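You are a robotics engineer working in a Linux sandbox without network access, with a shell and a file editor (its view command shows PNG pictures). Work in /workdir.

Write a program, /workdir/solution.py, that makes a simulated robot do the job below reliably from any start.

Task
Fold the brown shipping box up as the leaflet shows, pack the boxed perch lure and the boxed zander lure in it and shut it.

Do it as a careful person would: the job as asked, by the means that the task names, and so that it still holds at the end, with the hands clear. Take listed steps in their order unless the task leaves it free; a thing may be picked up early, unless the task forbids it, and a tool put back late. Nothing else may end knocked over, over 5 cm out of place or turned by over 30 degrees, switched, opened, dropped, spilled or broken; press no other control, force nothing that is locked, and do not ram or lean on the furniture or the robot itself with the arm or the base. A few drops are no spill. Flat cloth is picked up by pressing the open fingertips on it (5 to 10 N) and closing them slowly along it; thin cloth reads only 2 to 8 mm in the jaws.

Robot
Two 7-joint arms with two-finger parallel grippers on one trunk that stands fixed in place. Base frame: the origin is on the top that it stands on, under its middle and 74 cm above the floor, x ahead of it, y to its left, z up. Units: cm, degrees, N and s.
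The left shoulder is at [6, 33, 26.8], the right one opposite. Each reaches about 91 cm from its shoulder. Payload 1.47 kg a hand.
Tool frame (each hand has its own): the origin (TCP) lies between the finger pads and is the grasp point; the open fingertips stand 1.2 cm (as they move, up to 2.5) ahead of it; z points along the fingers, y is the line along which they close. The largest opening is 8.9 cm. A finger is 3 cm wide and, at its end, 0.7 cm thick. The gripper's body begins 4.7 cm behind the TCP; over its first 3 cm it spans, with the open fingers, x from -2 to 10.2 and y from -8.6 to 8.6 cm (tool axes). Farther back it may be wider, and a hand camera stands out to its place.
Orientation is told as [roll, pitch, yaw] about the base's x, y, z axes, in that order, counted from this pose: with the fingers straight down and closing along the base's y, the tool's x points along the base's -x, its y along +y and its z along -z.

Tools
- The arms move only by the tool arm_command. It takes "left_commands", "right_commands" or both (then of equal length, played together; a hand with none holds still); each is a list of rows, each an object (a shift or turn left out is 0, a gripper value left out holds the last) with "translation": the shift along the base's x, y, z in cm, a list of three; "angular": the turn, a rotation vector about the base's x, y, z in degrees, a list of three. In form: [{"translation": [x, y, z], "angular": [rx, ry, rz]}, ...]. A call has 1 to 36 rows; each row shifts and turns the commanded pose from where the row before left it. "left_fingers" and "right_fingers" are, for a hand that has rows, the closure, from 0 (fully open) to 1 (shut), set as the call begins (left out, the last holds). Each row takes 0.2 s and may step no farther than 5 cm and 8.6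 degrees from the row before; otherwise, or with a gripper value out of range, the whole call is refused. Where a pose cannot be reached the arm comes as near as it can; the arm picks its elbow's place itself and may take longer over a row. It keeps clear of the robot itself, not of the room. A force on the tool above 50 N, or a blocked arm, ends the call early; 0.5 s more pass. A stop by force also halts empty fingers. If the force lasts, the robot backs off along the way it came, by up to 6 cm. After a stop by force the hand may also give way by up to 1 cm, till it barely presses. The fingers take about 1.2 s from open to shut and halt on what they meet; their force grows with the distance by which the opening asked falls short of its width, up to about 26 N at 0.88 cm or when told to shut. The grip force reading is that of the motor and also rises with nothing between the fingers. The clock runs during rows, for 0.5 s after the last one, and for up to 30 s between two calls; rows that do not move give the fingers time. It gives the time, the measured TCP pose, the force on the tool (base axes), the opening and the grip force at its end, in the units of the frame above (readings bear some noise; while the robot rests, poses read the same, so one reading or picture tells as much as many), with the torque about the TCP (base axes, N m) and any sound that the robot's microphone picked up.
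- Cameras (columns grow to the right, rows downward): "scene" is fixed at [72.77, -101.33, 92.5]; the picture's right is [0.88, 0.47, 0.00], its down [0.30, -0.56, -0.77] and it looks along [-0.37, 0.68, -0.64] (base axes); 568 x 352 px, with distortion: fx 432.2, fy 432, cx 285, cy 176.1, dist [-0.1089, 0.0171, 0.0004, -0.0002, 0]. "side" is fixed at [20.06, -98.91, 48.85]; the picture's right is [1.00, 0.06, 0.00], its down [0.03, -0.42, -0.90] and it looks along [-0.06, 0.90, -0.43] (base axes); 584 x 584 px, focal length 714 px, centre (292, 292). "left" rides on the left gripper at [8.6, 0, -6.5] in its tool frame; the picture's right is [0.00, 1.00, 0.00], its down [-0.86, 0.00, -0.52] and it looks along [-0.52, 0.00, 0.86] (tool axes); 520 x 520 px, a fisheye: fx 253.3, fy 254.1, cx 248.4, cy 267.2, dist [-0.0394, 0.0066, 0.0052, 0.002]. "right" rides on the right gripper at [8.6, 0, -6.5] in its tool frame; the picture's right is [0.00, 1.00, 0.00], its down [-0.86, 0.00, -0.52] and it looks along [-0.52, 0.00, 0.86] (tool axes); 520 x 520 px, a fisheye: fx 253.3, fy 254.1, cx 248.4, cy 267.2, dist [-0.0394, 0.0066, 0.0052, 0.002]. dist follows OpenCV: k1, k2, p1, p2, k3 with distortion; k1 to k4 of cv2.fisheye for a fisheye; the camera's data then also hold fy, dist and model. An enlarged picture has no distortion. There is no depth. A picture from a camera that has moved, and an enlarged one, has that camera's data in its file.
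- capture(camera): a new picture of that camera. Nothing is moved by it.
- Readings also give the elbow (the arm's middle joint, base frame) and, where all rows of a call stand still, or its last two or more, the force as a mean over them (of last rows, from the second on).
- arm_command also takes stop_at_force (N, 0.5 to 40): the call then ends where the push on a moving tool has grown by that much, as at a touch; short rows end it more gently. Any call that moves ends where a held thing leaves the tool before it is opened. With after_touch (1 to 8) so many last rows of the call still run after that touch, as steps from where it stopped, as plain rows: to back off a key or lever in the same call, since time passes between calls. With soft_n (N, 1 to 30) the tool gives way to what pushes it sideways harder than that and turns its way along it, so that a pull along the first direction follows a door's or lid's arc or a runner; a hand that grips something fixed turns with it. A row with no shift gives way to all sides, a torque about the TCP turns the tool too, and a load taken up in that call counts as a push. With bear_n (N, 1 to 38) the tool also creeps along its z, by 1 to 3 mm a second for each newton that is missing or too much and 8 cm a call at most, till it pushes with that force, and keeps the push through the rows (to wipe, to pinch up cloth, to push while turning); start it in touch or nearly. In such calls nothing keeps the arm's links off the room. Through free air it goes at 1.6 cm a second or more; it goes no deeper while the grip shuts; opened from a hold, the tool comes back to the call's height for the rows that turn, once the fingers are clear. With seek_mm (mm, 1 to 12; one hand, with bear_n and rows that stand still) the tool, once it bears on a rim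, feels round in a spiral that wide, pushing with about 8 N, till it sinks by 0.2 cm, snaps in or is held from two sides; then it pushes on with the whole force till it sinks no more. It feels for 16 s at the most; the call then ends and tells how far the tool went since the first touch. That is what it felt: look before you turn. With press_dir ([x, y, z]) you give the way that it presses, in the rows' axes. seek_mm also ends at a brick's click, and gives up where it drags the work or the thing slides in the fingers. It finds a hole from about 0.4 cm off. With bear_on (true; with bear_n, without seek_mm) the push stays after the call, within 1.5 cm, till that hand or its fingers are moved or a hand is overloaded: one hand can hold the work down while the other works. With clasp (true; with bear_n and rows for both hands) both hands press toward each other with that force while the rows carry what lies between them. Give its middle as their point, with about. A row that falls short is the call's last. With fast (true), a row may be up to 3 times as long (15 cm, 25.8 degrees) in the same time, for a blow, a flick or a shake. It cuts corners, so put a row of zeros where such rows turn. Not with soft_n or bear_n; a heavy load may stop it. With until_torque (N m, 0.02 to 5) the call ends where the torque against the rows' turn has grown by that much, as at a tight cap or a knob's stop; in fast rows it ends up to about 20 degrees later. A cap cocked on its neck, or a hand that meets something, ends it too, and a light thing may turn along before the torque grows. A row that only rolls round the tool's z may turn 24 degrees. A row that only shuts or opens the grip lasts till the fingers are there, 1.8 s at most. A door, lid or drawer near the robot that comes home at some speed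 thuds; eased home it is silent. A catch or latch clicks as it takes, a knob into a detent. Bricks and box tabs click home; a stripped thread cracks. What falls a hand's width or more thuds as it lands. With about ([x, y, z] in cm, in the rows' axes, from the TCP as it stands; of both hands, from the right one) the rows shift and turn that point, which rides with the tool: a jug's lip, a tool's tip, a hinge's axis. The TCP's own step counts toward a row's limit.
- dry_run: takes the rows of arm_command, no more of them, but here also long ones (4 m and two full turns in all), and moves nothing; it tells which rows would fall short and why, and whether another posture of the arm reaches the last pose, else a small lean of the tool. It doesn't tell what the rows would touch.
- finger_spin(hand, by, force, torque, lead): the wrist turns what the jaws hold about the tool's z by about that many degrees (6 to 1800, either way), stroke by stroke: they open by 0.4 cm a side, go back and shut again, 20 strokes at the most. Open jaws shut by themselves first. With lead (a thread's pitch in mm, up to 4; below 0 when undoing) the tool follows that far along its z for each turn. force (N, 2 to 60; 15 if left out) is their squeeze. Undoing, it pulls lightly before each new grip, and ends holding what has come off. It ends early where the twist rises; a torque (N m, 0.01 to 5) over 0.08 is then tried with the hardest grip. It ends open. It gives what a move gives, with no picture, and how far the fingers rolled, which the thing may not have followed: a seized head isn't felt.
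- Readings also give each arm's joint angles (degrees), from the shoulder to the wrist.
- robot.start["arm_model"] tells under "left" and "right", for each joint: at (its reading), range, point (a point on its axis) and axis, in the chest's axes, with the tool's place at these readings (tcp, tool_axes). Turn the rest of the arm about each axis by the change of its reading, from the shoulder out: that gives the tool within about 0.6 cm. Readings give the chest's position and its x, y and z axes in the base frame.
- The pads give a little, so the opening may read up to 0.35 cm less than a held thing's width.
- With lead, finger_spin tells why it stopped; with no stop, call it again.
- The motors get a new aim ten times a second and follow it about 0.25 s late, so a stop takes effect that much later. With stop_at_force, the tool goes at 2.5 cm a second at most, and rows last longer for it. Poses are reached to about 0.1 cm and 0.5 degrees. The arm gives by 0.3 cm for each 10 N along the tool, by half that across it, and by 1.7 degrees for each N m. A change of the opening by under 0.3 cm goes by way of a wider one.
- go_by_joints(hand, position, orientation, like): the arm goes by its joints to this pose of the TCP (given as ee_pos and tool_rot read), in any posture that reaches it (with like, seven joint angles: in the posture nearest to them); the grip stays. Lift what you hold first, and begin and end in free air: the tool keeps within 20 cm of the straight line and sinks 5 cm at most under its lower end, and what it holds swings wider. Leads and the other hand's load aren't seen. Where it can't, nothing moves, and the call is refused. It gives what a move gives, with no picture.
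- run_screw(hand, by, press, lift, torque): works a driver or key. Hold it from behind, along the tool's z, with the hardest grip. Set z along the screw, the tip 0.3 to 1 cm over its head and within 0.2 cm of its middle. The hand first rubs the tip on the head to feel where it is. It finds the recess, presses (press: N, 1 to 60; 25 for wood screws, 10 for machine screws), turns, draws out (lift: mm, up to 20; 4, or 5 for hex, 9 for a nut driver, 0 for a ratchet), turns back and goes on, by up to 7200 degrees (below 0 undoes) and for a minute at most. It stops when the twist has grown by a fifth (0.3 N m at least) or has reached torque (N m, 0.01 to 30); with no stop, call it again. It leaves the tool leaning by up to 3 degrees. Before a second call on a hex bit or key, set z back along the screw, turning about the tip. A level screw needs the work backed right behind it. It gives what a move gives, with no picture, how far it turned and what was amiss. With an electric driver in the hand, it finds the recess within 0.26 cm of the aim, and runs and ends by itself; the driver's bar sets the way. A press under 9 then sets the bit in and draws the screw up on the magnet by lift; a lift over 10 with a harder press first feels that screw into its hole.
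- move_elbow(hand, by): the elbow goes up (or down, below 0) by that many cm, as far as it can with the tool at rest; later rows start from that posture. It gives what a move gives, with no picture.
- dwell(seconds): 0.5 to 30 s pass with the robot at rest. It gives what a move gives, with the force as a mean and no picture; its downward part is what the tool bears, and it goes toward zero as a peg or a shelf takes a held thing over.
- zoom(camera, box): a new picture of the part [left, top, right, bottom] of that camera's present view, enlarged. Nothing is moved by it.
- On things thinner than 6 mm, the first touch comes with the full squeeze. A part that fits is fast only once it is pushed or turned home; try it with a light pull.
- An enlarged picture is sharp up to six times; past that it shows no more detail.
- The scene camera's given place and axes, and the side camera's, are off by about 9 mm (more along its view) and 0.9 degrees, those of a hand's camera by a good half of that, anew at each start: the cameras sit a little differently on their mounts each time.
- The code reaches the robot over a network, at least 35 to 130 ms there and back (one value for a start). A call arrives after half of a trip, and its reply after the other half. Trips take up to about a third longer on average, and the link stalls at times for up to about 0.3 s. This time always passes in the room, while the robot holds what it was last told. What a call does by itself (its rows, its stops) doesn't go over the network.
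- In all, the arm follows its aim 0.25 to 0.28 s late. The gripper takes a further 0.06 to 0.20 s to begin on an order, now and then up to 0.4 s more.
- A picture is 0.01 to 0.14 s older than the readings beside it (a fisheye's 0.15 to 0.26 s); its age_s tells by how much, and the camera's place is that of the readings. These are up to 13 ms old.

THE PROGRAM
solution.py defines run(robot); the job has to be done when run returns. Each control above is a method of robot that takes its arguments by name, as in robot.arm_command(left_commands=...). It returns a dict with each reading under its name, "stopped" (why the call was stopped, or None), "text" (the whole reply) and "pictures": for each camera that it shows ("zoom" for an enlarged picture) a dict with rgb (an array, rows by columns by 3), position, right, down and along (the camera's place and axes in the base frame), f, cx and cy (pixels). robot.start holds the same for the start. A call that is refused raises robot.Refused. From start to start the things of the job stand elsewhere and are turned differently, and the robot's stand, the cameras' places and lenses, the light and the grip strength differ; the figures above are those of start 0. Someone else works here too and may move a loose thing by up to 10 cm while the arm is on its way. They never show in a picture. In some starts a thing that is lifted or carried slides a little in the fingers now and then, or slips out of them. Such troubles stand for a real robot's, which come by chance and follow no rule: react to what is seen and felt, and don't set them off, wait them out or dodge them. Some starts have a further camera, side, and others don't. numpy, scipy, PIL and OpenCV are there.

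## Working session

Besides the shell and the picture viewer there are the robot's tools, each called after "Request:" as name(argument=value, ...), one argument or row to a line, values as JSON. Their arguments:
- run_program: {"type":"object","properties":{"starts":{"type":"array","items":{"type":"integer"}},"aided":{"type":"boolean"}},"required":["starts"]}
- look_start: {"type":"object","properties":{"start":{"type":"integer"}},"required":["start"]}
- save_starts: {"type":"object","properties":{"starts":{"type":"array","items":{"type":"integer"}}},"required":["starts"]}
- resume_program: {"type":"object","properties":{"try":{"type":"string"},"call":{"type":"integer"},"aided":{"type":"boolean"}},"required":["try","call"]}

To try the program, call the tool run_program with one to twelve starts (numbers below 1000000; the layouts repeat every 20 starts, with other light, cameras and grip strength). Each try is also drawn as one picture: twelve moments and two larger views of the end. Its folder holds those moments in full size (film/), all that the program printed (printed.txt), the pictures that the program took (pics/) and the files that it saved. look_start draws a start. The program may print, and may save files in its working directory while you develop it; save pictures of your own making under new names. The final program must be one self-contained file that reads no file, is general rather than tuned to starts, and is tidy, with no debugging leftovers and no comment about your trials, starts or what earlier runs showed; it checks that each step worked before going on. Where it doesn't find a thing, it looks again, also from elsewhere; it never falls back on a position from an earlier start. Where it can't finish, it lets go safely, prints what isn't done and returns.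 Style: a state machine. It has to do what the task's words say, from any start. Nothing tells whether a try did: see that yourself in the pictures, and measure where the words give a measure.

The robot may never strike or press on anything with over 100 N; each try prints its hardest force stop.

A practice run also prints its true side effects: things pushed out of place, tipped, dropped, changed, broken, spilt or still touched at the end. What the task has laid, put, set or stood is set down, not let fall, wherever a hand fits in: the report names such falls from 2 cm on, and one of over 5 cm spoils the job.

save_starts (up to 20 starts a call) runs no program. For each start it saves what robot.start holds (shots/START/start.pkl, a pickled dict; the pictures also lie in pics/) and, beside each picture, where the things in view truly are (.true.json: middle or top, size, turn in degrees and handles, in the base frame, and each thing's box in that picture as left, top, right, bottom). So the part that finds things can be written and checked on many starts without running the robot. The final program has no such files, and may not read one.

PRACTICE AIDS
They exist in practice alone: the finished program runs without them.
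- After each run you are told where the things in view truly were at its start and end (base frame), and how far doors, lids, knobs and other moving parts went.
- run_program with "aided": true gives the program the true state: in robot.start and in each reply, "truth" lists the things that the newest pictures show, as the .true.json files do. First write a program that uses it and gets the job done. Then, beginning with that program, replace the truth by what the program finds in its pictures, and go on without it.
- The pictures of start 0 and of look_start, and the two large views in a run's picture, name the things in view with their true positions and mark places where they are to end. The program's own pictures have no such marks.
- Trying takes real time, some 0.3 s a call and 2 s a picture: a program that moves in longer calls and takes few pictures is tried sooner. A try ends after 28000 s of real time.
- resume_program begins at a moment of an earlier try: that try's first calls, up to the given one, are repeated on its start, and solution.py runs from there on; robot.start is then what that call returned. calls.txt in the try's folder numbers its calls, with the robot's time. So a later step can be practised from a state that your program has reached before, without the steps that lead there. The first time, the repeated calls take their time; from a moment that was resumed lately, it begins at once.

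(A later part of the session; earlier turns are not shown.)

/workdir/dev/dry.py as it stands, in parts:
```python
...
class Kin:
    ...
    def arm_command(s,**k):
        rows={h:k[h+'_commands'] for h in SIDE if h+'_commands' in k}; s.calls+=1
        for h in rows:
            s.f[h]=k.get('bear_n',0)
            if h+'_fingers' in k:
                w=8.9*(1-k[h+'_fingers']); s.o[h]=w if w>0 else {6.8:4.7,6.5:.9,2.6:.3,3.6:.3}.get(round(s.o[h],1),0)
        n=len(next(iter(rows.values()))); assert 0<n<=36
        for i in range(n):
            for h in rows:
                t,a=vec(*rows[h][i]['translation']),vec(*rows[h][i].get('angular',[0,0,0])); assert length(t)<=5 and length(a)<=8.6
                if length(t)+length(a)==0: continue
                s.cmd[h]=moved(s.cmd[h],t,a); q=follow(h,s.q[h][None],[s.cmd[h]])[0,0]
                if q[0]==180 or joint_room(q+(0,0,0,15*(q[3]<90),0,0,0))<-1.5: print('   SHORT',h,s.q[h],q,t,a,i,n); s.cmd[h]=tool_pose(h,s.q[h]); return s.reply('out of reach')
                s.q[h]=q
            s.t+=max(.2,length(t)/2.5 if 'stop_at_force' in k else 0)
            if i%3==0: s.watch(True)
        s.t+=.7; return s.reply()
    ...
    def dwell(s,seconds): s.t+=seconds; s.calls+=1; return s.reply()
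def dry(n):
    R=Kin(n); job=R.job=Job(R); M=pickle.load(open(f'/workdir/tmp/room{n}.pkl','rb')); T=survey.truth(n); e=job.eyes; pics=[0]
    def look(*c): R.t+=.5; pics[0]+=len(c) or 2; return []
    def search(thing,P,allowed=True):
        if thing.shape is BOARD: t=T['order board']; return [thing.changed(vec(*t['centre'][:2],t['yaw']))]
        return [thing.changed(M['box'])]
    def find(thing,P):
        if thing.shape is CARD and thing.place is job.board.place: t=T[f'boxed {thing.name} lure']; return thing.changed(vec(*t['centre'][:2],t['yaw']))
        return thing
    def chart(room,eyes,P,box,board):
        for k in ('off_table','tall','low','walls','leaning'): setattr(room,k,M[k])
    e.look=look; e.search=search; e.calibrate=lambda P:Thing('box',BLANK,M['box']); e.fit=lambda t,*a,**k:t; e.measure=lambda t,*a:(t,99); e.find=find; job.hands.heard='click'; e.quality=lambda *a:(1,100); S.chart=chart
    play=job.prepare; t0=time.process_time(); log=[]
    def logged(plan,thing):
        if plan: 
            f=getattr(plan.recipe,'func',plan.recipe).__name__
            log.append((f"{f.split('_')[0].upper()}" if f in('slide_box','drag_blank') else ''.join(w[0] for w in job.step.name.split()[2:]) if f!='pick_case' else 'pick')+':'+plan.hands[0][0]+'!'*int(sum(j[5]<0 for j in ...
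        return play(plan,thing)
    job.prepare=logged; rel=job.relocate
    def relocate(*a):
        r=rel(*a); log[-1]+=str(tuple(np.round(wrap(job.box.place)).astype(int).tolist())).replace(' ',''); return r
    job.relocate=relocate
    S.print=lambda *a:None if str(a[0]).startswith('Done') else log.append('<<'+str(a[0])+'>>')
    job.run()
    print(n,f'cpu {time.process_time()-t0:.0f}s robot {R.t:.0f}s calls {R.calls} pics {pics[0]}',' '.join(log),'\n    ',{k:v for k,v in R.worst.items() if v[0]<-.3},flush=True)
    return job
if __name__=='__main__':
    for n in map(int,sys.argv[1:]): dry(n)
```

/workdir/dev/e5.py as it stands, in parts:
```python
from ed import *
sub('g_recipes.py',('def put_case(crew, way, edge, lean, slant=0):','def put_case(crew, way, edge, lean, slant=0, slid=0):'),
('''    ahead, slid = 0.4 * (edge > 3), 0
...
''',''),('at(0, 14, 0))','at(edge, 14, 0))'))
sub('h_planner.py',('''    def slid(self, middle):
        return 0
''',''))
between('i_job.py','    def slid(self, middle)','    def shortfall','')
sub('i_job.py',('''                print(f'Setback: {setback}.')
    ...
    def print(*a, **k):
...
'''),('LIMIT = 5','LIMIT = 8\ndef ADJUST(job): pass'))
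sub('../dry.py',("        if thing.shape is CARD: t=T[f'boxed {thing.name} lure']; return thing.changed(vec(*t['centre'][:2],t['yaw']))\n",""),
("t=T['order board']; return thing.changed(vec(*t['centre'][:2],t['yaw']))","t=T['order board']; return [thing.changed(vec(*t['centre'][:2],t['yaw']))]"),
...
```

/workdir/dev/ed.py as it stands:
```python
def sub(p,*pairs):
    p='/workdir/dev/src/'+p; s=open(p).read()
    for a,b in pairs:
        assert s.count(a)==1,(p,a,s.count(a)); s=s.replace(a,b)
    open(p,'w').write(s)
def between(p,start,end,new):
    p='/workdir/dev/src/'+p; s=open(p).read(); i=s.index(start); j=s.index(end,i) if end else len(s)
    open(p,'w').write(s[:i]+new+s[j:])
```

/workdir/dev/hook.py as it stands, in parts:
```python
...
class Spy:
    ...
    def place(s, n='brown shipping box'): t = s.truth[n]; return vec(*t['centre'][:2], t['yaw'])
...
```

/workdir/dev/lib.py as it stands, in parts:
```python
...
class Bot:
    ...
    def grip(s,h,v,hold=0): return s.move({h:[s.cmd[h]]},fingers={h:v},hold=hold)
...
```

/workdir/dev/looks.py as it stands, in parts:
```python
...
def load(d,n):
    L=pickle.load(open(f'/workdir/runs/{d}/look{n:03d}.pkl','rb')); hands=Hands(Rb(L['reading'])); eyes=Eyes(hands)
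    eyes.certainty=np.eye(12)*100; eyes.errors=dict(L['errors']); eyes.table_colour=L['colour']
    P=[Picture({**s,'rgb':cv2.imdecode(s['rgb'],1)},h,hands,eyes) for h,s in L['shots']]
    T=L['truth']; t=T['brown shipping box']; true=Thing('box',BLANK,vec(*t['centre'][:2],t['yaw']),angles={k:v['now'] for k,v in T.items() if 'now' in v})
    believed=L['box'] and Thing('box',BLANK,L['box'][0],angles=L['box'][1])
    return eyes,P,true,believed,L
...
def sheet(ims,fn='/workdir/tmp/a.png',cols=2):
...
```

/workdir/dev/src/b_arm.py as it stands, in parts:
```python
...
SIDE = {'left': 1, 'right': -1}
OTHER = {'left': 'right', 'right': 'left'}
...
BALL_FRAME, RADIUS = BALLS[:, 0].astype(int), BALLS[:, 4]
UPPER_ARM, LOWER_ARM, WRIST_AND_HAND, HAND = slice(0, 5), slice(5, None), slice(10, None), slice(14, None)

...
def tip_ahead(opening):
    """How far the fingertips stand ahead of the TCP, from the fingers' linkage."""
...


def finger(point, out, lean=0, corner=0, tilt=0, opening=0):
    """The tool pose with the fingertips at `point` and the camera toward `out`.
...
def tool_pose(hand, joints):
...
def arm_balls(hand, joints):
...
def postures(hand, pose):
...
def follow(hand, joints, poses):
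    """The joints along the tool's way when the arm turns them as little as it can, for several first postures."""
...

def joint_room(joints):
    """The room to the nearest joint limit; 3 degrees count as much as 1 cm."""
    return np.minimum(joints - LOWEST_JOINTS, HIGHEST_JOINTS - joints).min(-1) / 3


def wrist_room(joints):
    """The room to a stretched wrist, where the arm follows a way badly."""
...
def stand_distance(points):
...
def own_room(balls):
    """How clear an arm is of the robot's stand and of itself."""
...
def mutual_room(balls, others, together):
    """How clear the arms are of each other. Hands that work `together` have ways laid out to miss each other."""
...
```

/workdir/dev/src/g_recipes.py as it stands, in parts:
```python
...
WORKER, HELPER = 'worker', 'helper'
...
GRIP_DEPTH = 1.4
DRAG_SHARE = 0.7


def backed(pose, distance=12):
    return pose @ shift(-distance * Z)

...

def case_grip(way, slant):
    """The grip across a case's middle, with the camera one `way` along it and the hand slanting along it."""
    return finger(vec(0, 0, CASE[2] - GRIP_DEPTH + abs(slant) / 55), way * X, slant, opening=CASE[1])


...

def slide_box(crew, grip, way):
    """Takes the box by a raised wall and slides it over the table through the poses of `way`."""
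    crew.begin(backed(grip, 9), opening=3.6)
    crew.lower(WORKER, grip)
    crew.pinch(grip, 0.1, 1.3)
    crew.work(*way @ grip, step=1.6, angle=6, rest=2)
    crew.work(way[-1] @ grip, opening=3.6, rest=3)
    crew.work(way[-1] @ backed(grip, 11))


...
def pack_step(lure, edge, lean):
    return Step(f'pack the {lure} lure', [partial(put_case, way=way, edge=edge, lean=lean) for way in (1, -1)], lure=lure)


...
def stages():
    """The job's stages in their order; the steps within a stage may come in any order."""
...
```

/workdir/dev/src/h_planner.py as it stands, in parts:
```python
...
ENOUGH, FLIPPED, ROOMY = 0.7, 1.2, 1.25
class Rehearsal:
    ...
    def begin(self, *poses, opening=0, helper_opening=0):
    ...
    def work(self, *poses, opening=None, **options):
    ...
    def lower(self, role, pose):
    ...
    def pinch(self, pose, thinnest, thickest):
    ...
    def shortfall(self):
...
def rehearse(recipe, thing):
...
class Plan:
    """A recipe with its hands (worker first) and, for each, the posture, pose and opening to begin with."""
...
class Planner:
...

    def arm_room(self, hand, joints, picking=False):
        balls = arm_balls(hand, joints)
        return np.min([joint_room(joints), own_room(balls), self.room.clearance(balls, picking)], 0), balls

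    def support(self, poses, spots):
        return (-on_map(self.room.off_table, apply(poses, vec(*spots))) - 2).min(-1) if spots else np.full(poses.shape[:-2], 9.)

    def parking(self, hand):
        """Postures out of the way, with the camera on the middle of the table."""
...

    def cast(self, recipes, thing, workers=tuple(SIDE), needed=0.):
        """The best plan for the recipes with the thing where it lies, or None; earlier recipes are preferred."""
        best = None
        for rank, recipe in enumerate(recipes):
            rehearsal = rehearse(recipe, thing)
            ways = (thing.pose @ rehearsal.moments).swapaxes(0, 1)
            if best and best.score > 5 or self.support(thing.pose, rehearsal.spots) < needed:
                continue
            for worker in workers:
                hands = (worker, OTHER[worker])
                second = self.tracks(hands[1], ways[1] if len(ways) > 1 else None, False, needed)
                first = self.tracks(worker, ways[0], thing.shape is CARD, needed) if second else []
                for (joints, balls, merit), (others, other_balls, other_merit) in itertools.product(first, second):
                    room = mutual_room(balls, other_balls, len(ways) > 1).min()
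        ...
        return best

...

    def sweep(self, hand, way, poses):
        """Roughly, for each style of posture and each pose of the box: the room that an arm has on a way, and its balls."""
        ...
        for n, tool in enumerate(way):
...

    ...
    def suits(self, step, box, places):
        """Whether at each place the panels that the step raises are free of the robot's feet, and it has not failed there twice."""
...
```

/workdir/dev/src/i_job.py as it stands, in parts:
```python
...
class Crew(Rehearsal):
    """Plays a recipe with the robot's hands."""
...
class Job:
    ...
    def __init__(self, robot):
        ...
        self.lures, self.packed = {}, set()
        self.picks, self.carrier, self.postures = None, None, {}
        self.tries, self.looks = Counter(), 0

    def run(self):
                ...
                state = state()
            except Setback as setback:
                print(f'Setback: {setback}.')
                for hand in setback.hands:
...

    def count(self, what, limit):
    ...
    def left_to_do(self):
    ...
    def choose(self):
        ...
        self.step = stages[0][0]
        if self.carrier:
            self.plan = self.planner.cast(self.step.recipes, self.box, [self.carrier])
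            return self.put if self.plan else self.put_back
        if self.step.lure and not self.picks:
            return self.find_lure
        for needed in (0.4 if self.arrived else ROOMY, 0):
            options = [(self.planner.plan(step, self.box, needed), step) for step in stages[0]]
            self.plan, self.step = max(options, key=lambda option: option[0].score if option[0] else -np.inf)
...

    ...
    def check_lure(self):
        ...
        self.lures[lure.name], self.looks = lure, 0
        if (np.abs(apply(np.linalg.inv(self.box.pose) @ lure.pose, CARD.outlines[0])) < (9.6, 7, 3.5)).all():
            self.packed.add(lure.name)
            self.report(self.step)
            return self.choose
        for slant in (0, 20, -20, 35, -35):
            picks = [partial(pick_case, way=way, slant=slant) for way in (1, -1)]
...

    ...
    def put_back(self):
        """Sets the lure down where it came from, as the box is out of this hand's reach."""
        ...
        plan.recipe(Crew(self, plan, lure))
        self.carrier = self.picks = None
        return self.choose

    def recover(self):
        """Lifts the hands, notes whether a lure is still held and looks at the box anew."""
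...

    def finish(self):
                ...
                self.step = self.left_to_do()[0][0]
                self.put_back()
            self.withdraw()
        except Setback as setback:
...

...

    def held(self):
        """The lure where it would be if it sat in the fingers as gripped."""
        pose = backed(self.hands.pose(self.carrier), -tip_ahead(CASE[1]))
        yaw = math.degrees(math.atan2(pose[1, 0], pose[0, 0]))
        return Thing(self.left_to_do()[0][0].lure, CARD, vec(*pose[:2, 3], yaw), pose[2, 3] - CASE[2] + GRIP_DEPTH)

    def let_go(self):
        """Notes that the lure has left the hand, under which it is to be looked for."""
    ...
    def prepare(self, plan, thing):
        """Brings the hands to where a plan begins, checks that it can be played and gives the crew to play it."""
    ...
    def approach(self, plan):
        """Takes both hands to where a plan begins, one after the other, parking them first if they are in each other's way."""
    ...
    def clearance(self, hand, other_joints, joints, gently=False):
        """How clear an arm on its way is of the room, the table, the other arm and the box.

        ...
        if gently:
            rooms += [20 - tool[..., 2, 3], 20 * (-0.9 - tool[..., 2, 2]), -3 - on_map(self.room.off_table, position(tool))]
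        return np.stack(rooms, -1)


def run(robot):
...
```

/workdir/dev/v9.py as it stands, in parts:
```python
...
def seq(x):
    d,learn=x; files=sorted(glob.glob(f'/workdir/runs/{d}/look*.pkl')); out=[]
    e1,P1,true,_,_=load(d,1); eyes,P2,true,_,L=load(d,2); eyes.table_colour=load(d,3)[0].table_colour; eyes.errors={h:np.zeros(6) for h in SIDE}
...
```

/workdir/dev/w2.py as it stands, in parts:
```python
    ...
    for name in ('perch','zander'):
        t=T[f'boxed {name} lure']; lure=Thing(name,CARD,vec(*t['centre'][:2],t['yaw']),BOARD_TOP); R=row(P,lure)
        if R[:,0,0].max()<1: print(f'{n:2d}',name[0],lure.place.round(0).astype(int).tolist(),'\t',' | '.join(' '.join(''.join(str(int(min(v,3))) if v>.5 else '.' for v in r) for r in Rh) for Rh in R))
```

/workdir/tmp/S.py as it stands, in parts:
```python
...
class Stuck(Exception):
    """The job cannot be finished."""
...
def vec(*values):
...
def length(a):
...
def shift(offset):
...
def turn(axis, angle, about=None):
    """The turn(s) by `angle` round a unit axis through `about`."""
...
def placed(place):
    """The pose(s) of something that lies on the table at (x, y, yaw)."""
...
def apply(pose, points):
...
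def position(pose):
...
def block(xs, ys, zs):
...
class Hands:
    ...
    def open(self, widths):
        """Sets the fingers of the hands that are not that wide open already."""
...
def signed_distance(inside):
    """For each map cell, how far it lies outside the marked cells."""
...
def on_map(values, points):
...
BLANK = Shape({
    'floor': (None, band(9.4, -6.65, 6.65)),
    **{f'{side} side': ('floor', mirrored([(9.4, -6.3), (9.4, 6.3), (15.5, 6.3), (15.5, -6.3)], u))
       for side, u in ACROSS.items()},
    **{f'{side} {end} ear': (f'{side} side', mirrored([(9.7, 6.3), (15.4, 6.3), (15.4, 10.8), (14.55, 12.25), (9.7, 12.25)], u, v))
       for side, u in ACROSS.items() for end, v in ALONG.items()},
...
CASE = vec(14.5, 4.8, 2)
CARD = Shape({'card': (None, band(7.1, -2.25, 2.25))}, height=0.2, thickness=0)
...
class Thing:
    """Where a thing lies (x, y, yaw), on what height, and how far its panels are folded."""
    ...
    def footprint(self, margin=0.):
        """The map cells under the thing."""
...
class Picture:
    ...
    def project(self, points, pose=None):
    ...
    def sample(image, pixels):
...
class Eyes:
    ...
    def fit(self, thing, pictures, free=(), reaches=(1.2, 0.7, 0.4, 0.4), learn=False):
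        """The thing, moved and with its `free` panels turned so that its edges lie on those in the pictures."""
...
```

```bash
cd /workdir
grep -h "track perch\|track zander\|LOST\|CHEAT" runs/056_*/log.txt | cut -c10- | awk '{$1=$1};1' | cut -c1-110 | awk 'NR%2==0' | head -40; git status 2>/dev/null | head -3; mkdir -p tmp/bak && cp -r dev/src tmp/bak/src_$(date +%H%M)
```

```text
track perch moved [-0.1 -0.3 -0.4] error [-0. -0.1 -0.3] 0.4 quality 0.89 90
track perch moved [-0. -0.1 -0.3] error [-0.1 -0.1 -0.7] 0.4 quality 0.91 87
track perch moved [-0. -0. -0.4] error [-0.1 -0. -0.9] 0.4 quality 0.78 75
track perch moved [ 0.5 -0.2 -1.4] error [ 0.2 0.1 -0.4] 0.9 quality 0.82 73
track perch moved [ 0.1 0.6 -1.4] error [ 0.3 -0.1 -0.9] 0.6 quality 0.75 62
track perch moved [-0.4 0.8 -0.4] error [-0.3 -0. 0.8] 0.4 quality 0.76 88
CHEATED
track perch moved [-0.2 -0.8 1. ] error [-0.1 -1. -0. ] 0.6 quality 0.90 80 BIG
track perch moved [1.8 7. 0.3] error [-0.3 -0.4 -0.4] 1.1 quality 0.69 96 BIG
track perch moved [ 0.3 -0.4 -0.1] error [ 0.2 -0.4 0.1] 0.7 quality 0.87 60
track perch moved [-7.8 0.7 0.8] error [-0.2 0.3 1.4] 1.1 quality 0.61 64
track perch moved [ 0.2 0.2 -0.5] error [ 0.2 0.2 -0.8] 0.9 quality 0.63 50
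track perch moved [ 2.2 -7. 0.4] error [-0. 0.4 0.2] 0.6 quality 0.93 96
track perch moved [-0.1 -0.2 0.1] error [ 0.1 -0.4 0.2] 2.3 quality 0.91 87
track zander moved [ 0.2 0. -0.2] error [ 0.1 -0. 0. ] 0.4 quality 0.75 88
CHEATED
track perch moved [0.4 0.1 0.4] error [-0.1 0.3 0.7] 0.6 quality 0.76 48
track perch moved [ 0.2 0.2 -0.3] error [-0.1 0.4 0.5] 0.6 quality 0.72 48
track perch moved [0. 0.3 0.4] error [0. 0.3 0.6] 0.5 quality 0.75 48
track perch moved [ 0.1 -0.1 -0.3] error [-0. 0. -0.1] 0.4 quality 0.69 48
```

```bash
cd /workdir/dev; cat > /tmp/e.py <<'E'
from ed import *
between('g_recipes.py','def case_grip(way, slant):','def slide_box(','''def case_grip(way, grip):
    """The pose of a hand that grips across a case, with the camera one `way` along it."""
    offset, slant = grip
    return finger(vec(way * offset, 0, CASE[2] - GRIP_DEPTH + abs(slant) / 55), way * X, slant, opening=CASE[1])


def pick_case(crew, way, grip):
    pose = case_grip(way, grip)
    crew.begin(shift(9 * Z) @ pose, opening=6.8)
    crew.lower(WORKER, pose)
    crew.pinch(pose, CASE[1] - 0.6, CASE[1] + 0.6)
    crew.work(shift(6 * Z) @ pose, step=1)


def put_case(crew, way, edge=CASE[1] / 2, lean=0, grip=GRIPS[0], slid=0):
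    """Sets a case down on its back edge, the hand leaning clear of the front wall or of the case before it."""
    def at(y, z, lean=lean):
        return shift(vec(-slid, y, z)) @ turn(X, -lean) @ shift(-CASE[1] / 2 * Y) @ case_grip(way, grip)

    ahead = 0.4 * (edge > 3)
    crew.begin(at(edge - ahead, 9, 0))
    crew.work(at(edge - ahead, 7.5), angle=4)
    crew.lower(WORKER, at(edge - ahead, 4))
    crew.work(at(edge - ahead, 1.4), at(edge, 0.9), at(edge, -0.5), step=0.15, stop_at_force=2)
    down = shift(crew.shortfall()) @ at(edge, -0.5)
    crew.work(down, opening=CASE[1] + 0.8, rest=4)
    crew.work(backed(down, 3), step=0.5)
    crew.work(backed(down, 8), at(edge, 14, 0))


def either_way(recipe, **details):
    return [partial(recipe, way=way, **details) for way in (1, -1)]


''')
sub('g_recipes.py',('''DRAG_SHARE = 0.7
''','''DRAG_SHARE = 0.7

# Grips on a lure's case: (cm off its middle, slant along it). Only the first lets the fingers pass between the back ears.
GRIPS = [(0, 0), (0, -18), (-4.5, 0), (-4.5, -18), (0, 15), (4.5, 0), (-4.5, -30)]
'''),("[partial(put_case, way=way, edge=edge, lean=lean) for way in (1, -1)]","either_way(put_case, edge=edge, lean=lean)"))

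sub('b_arm.py',('''def joint_room(joints):''','''def stays_level(hand, starts, ends):
    """For each start, whether the hand can carry a load from there to one of the ends; the robot will not tip a load."""
    pointing = tool_pose(hand, np.linspace(starts[:, None], np.reshape(ends, (1, -1, 7)), 7))[..., 2, 2]
    return (pointing < np.maximum(pointing[0], pointing[-1]) + 0.08).all(0).any(-1)


def joint_room(joints):'''))

between('h_planner.py','    def arm_room(self, hand','    def support(','''    def arm_room(self, hand, joints, picking=False):
        balls = arm_balls(hand, joints)
        rooms = [joint_room(joints), own_room(balls), self.room.clearance(balls, picking)]
        if picking:
            rooms.append(stand_distance(apply(tool_pose(hand, joints), OPEN_KNUCKLES)).min(-1) - 1.5)
        return np.min(rooms, 0), balls

''')
between('h_planner.py','    def cast(self, recipes','    def sweep(','''    def plans(self, recipe, thing, workers=tuple(SIDE), needed=0., loaded=None):
        """All plans for a recipe with the thing where it lies; `loaded` gives a worker's postures before or after, with a lure."""
        rehearsal = rehearse(recipe, thing)
        ways = (thing.pose @ rehearsal.moments).swapaxes(0, 1)
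        for worker in workers if self.support(thing.pose, rehearsal.spots) >= needed else ():
            hands = (worker, OTHER[worker])
            second = self.tracks(hands[1], ways[1] if len(ways) > 1 else None, False, needed)
            first = self.tracks(worker, ways[0], thing.shape is CARD, needed, loaded and loaded[worker]) if second else []
            for (joints, balls, merit), (others, other_balls, other_merit) in itertools.product(first, second):
                room = mutual_room(balls, other_balls, len(ways) > 1).min()
                if room > needed:
                    poses = (ways[0, 0], ways[1, 0] if len(ways) > 1 else tool_pose(hands[1], others))
                    yield Plan(recipe, hands, (joints, others), poses, rehearsal.openings, ways, min(room, 3) + merit + other_merit)

    def cast(self, recipes, *terms, **named_terms):
        """The best plan for any of the recipes, or None; the first recipe with a good one is taken."""
        plans = []
        for recipe in recipes:
            plans += self.plans(recipe, *terms, **named_terms)
            if any(plan.score > 5 for plan in plans):
                break
        return max(plans, key=lambda plan: plan.score, default=None)

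    def plan(self, step, box, needed=0.):
        return self.cast(step.recipes, box, step.hands, needed) if self.suits(step, box, box.place) else None

    def straight_pick(self, step, lure, box):
        """A plan to pick a lure up such that the hand can go on to set it into the box."""
        loaded = {hand: [plan.joints[0] for recipe in step.recipes for plan in self.plans(recipe, box, [hand], 0.4)] for hand in SIDE}
        return self.cast(either_way(pick_case, grip=GRIPS[0]), lure, [hand for hand in SIDE if loaded[hand]], 0.8, loaded)

    def free_spots(self, lure, box):
        """The lure at places on the bare table, first those that have room round them and are near the box."""
        places = block(range(14, 50, 4), range(-48, 49, 4), range(0, 180, 45))
        outline = apply(placed(places), block((-8, -4, 0, 4, 8), (-7, 0, 7), [0]))
        others = [signed_distance(box.footprint()), self.room.low, self.room.tall - 4, self.room.walls, self.posts - 2, -self.room.off_table + 3]
        room = on_map(np.min(others, 0), outline).min(1)
        cost = length((places - box.place)[:, :2]) + length((places - lure.place)[:, :2]) / 2 - 4 * np.minimum(room, 4)
        return [replace(lure, place=places[n], level=0) for n in np.argsort(cost) if room[n] > 0.5]

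    def tracks(self, hand, way, picking, needed, loaded=None):
        """The first postures from which a hand gets through a way (or stands by), each with its balls along it and a merit."""
        joints = self.parking(hand) if way is None else postures(hand, way[0])
        joints = joints[(self.arm_room(hand, joints)[0] > needed) & (length(joints[:, None] - self.shunned[hand]) > 12).all(1)]
        if loaded and len(joints):
            joints = joints[stays_level(hand, joints, loaded)]
        if not len(joints):
            return []
        joints = joints[:, None] if way is None else follow(hand, joints, way)
        room, balls = self.arm_room(hand, joints, picking)
        room, first = np.minimum(room, wrist_room(joints)).min(1), joints[:, 0]
        room = np.minimum(room, np.where(first[:, 5] > 0, 3, FLIPPED))
        merit = room - (first[:, 5] < 0) - length(first - self.hands.joints(hand)) / 200
        return list(zip(first[room > needed], balls[room > needed], merit[room > needed]))

''')
sub('b_arm.py',('''UPPER_ARM, LOWER_ARM,''','''OPEN_KNUCKLES = vec((0, 7, -4.5), (0, -7, -4.5))
UPPER_ARM, LOWER_ARM,'''))

sub('i_job.py',('''        self.picks, self.carrier, self.postures = None, None, {}
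''','''        self.seen, self.carrier, self.grip, self.postures = False, None, None, {}
'''),('''        if self.carrier:
            self.plan = self.planner.cast(self.step.recipes, self.box, [self.carrier])
            return self.put if self.plan else self.put_back
        if self.step.lure and not self.picks:
''','''        if self.carrier:
            self.plan = self.carrying(self.step.recipes, self.box) if self.grip == GRIPS[0] else None
            return self.put if self.plan else self.set_aside
        if self.step.lure and not self.seen:
'''))
between('i_job.py','        for slant in (0, 20, -20','    def recover(','''        picks = {hand: self.planner.cast(either_way(pick_case, grip=GRIPS[0]), lure, [hand], ROOMY) for hand in SIDE}
        self.step.hands, self.seen = [hand for hand in SIDE if picks[hand]] or SIDE, True
        return self.choose

    def pick(self):
        """Picks the lure up, if need be with a grip that serves only to bring it into better reach."""
        self.count(self.step.name, 10)
        lure = self.lures[self.step.lure]
        awkward = (self.planner.cast(either_way(pick_case, grip=grip), lure, needed=needed) for needed in (0.8, 0) for grip in GRIPS)
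        plan = self.planner.straight_pick(self.step, lure, self.box) or next(filter(None, awkward), None)
        if plan is None:
            raise Stuck(f'no hand reaches the {lure.name} lure')
        crew = self.prepare(plan, lure)
        self.carrier, self.grip = plan.hands[0], plan.recipe.keywords['grip']
        plan.recipe(crew)
        return self.choose

    def put(self):
        """Looks how far the lure has slid in the fingers, and sets it down in the box."""
        crew = self.prepare(self.plan, self.box)
        held = self.held()
        seen = self.eyes.fit(held, self.eyes.look(self.carrier), reaches=(2.5, 1.5, 0.7, 0.4))
        slid = (position(seen.pose) - position(held.pose)) @ self.box.pose[:3, 0]
        if abs(slid) > 2.8:
            return self.set_aside
        self.plan.recipe(crew, slid=np.clip(slid, -1.2, 1.2))
        self.let_go()
        return self.check_lure

    def set_aside(self, anywhere=False):
        """Sets the lure down on the table, at a spot from where it can go straight into the box."""
        lure = self.lures[self.step.lure]
        for spot in [*self.planner.free_spots(lure, self.box)[:150:2], lure]:
            plan = self.carrying(either_way(put_case, grip=self.grip), spot)
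            if plan and (anywhere or spot is lure or self.planner.straight_pick(self.step, spot, self.box)):
                self.approach(plan)
                plan.recipe(Crew(self, plan, spot))
                self.let_go()
                return self.check_lure
        raise Stuck(f'there is no place to set the {lure.name} lure down')

''')
sub('i_job.py',('''        self.picks = None
        self.withdraw()''','''        self.seen = False
        self.withdraw()'''),('''                self.put_back()
''','''                self.set_aside(anywhere=True)
'''),('''        except Setback as setback:
            print(f'The hands could''','''        except (Setback, Stuck) as setback:
            print(f'The hands could'''),('''    def held(self):
        """The lure where it would be if it sat in the fingers as gripped."""
        pose = backed(self.hands.pose(self.carrier), -tip_ahead(CASE[1]))
        yaw = math.degrees(math.atan2(pose[1, 0], pose[0, 0]))
        return Thing(self.left_to_do()[0][0].lure, CARD, vec(*pose[:2, 3], yaw), pose[2, 3] - CASE[2] + GRIP_DEPTH)
''','''    def carrying(self, recipes, thing):
        return self.planner.cast(recipes, thing, [self.carrier], loaded={self.carrier: [self.hands.joints(self.carrier)]})

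    def held(self):
        """The lure where it would be if it sat in the fingers as gripped."""
        pose = self.hands.pose(self.carrier) @ np.linalg.inv(case_grip(1, self.grip))
        yaw = math.degrees(math.atan2(pose[1, 0], pose[0, 0]))
        return Thing(self.left_to_do()[0][0].lure, CARD, vec(*pose[:2, 3], yaw), pose[2, 3])
'''),('''        self.carrier = self.picks = None

    def withdraw''','''        self.carrier, self.seen = None, False

    def withdraw'''),('''20 * (-0.9 - tool[..., 2, 2])''','''20 * (-0.93 - tool[..., 2, 2] - self.grip[1] / 250)'''))
sub('../dry.py',("{6.8:4.7,","{6.8:4.7,"),("if f!='pick_case' else 'pick')","if f!='pick_case' else 'pick'+str(plan.recipe.keywords['grip']).replace(' ','').replace('(0,0)',''))"),
("    job.run()","    if ONLY: job.stages=job.stages[ONLY[0]:ONLY[1]]\n    aside=job.set_aside\n    def set_aside(*a,**k):\n        r=aside(*a,**k); log.append('ASIDE'+str(job.lures[job.step.lure].place.round(0).astype(int).tolist())); return r\n    job.set_aside=set_aside\n    job.run()"),
("def dry(n):","ONLY=eval(os.environ.get('ONLY','None'))\ndef dry(n):"),
("e.calibrate=lambda P:Thing('box',BLANK,M['box']);","e.calibrate=lambda P:Thing('box',BLANK,M['box'],angles={k:v for stage in stages()[:ONLY[0] if ONLY else 0] for st in stage for k,v in st.leaves.items()}) if not ONLY else Thing('box',BLANK,vec(26,-4,0)*(1,np.sign(T['order board']['centre'][1]),1),angles={k:v for stage in stages()[:ONLY[0]] for st in stage for k,v in st.leaves.items()});"))
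E
PYTHONPATH=. python3 /tmp/e.py; (ONLY=5,7 timeout 560 python3 dry.py 2 3 7 0 1 4 6 8 9 11 > ../tmp/dA.txt 2>&1 & ONLY=5,7 timeout 560 python3 dry.py 5 10 13 14 18 19 16 15 17 12 > ../tmp/dB.txt 2>&1; wait); cut -c1-400 ../tmp/dA.txt ../tmp/dB.txt | grep -v '^ *{}$'
```

```text
2 cpu 16s robot 161s calls 69 pics 30 pick(-4.5,-18):r ASIDE[26, -24, -90] SLIDE:r(27,-3,-10) pick:l pl:l pick:r zl:r <<The box is folded, packed and shut.>> 
3 cpu 18s robot 166s calls 69 pics 30 pick(0,-18):l ASIDE[26, -24, -90] SLIDE:l(27,-12,0) pick:l pl:l pick:r zl:r <<The box is folded, packed and shut.>> 
7 cpu 7s robot 111s calls 46 pics 22 pick:l! pl:l! pick:r zl:r <<The box is folded, packed and shut.>> 
0 cpu 10s robot 112s calls 47 pics 22 pick:r pl:r pick:r zl:r <<The box is folded, packed and shut.>> 
1 cpu 7s robot 111s calls 44 pics 22 pick:r pl:r pick:r zl:r <<The box is folded, packed and shut.>> 
4 cpu 6s robot 109s calls 45 pics 22 pick:r pl:r pick:r zl:r <<The box is folded, packed and shut.>> 
6 cpu 9s robot 127s calls 49 pics 26 SLIDE:l(27,-6,-10) pick:l pl:l pick:r zl:r <<The box is folded, packed and shut.>> 
8 cpu 7s robot 110s calls 45 pics 22 pick:r pl:r pick:l! zl:l! <<The box is folded, packed and shut.>> 
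9 cpu 6s robot 107s calls 43 pics 22 pick:r pl:r pick:r zl:r <<The box is folded, packed and shut.>> 
11 cpu 7s robot 109s calls 43 pics 22 pick:r pl:r pick:l! zl:l! <<The box is folded, packed and shut.>> 
5 cpu 8s robot 112s calls 47 pics 22 pick:r! pl:r! pick:r! zl:r! <<The box is folded, packed and shut.>> 
10 cpu 9s robot 117s calls 50 pics 22 pick:l! pl:l! pick:l! zl:l! <<The box is folded, packed and shut.>> 
13 cpu 8s robot 116s calls 49 pics 22 pick:r! pl:r! pick:r! zl:r! <<The box is folded, packed and shut.>> 
14 cpu 10s robot 116s calls 49 pics 22 pick:l! pl:l! pick:l! zl:l! <<The box is folded, packed and shut.>> 
18 cpu 8s robot 114s calls 47 pics 22 pick:l! pl:l! pick:l! zl:l! <<The box is folded, packed and shut.>> 
19 cpu 9s robot 119s calls 52 pics 22 pick:l! pl:l! pick:l! zl:l! <<The box is folded, packed and shut.>> 
16 cpu 7s robot 106s calls 42 pics 22 pick:r pl:r pick:r zl:r <<The box is folded, packed and shut.>> 
15 cpu 13s robot 124s calls 49 pics 26 SLIDE:l(27,-3,-10) pick:l pl:l pick:l zl:l <<The box is folded, packed and shut.>> 
17 cpu 13s robot 122s calls 49 pics 26 SLIDE:l(27,-3,-10) pick:l pl:l pick:l! zl:l! <<The box is folded, packed and shut.>> 
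12 cpu 12s robot 128s calls 53 pics 26 SLIDE:l(24,-9,-20) pick:l pl:l pick:r zl:r <<The box is folded, packed and shut.>> 
```

```bash
cd /workdir/dev; cat > /tmp/e.py <<'E'
from ed import *
sub('i_job.py',('''        for needed in (0.4 if self.arrived else ROOMY, 0):
''','''        if self.step.lure and self.planner.straight_pick(self.step, self.lures[self.step.lure], self.box):
            return self.pick
        for needed in (0.4 if self.arrived else ROOMY, 0):
'''),('''        if (np.abs(apply(np.linalg.inv(self.box.pose) @ lure.pose, CARD.outlines[0])) < (9.6, 7, 3.5)).all():
''','''        inside = (np.abs(apply(np.linalg.inv(self.box.pose) @ lure.pose, CARD.outlines[0])) < (9.6, 7, 3.5)).all()
        self.room.low = signed_distance(self.board.footprint() | lure.footprint(1) & ~inside)
        if inside:
'''))
E
PYTHONPATH=. python3 /tmp/e.py; (nohup python3 dry.py 16 5 13 > ../tmp/dA.txt 2>&1 &); cat > w3.py <<'E'
"""colour statistics of the lure cards, the case's frame and the surroundings"""
from looks import *
def lure_looks(pat='05[46]_*',near=34):
    for d in sorted(glob.glob('/workdir/runs/'+pat)):
        d=d.split('/')[-1]
        for f in sorted(glob.glob(f'/workdir/runs/{d}/look*.pkl'))[2:]:
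            L=pickle.load(open(f,'rb'))
            if not L['step'] or 'lure' not in L['step']: continue
            n=int(f[-7:-4]); eyes,P,true,believed,L=load(d,n)
            for name in ('perch','zander'):
                t=L['truth'].get(f'boxed {name} lure')
                if not t: continue
                lure=Thing(name,CARD,vec(*t['centre'][:2],t['yaw']),t['centre'][2]-1)
                Q=[p for p in P if length(position(p.pose)-position(lure.pose))<near and p.at(p.clear,apply(lure.pose,CARD.marks))[1].mean()>.6]
                if Q: yield d,n,eyes,P,Q,lure,true,L
def rectified(p,lure,z=.6):
    g=np.stack(np.meshgrid(np.arange(-9.5,9.5,.1),np.arange(-4.5,4.5,.1),[z],indexing='ij'),-1)[:,:,0]; pix,_=p.project(apply(lure.pose,g.reshape(-1,3))); pix=pix.reshape(*g.shape[:2],2)
    return np.stack([p.sample(p.logs[...,k],pix) for k in range(3)],-1)-p.eyes.table_colour[p.hand]
if __name__=='__main__':
    rows=[]; last={}
    for d,n,eyes,P,Q,lure,true,L in lure_looks():
        if lure.name!=sys.argv[1] or last.get(d,0)>=(3 if d[-2:] not in('29','15') else 5): continue
        key=np.round(position(Q[0].pose)/4).tolist()
        if last.get(d+'k')==key: continue
        last[d+'k']=key; last[d]=last.get(d,0)+1
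        c=rectified(Q[0],lure); rgb=np.clip(np.exp(c)*170,0,255).astype('u1')[...,::-1].copy(); cv2.putText(rgb,f'{d[-2:]}:{n}',(2,12),0,.4,(255,255,255))
        col=lambda v:cv2.applyColorMap(np.clip(v,0,255).astype('u1'),2)
        rows.append(np.vstack([rgb,col((c[...,1]-c[...,2])*400),col(100+(c[...,0]-c[...,1])*500)]))
    print(len(rows)); sheet(rows[:21],cols=21)
E
python3 w3.py zander
```

```text
28
```

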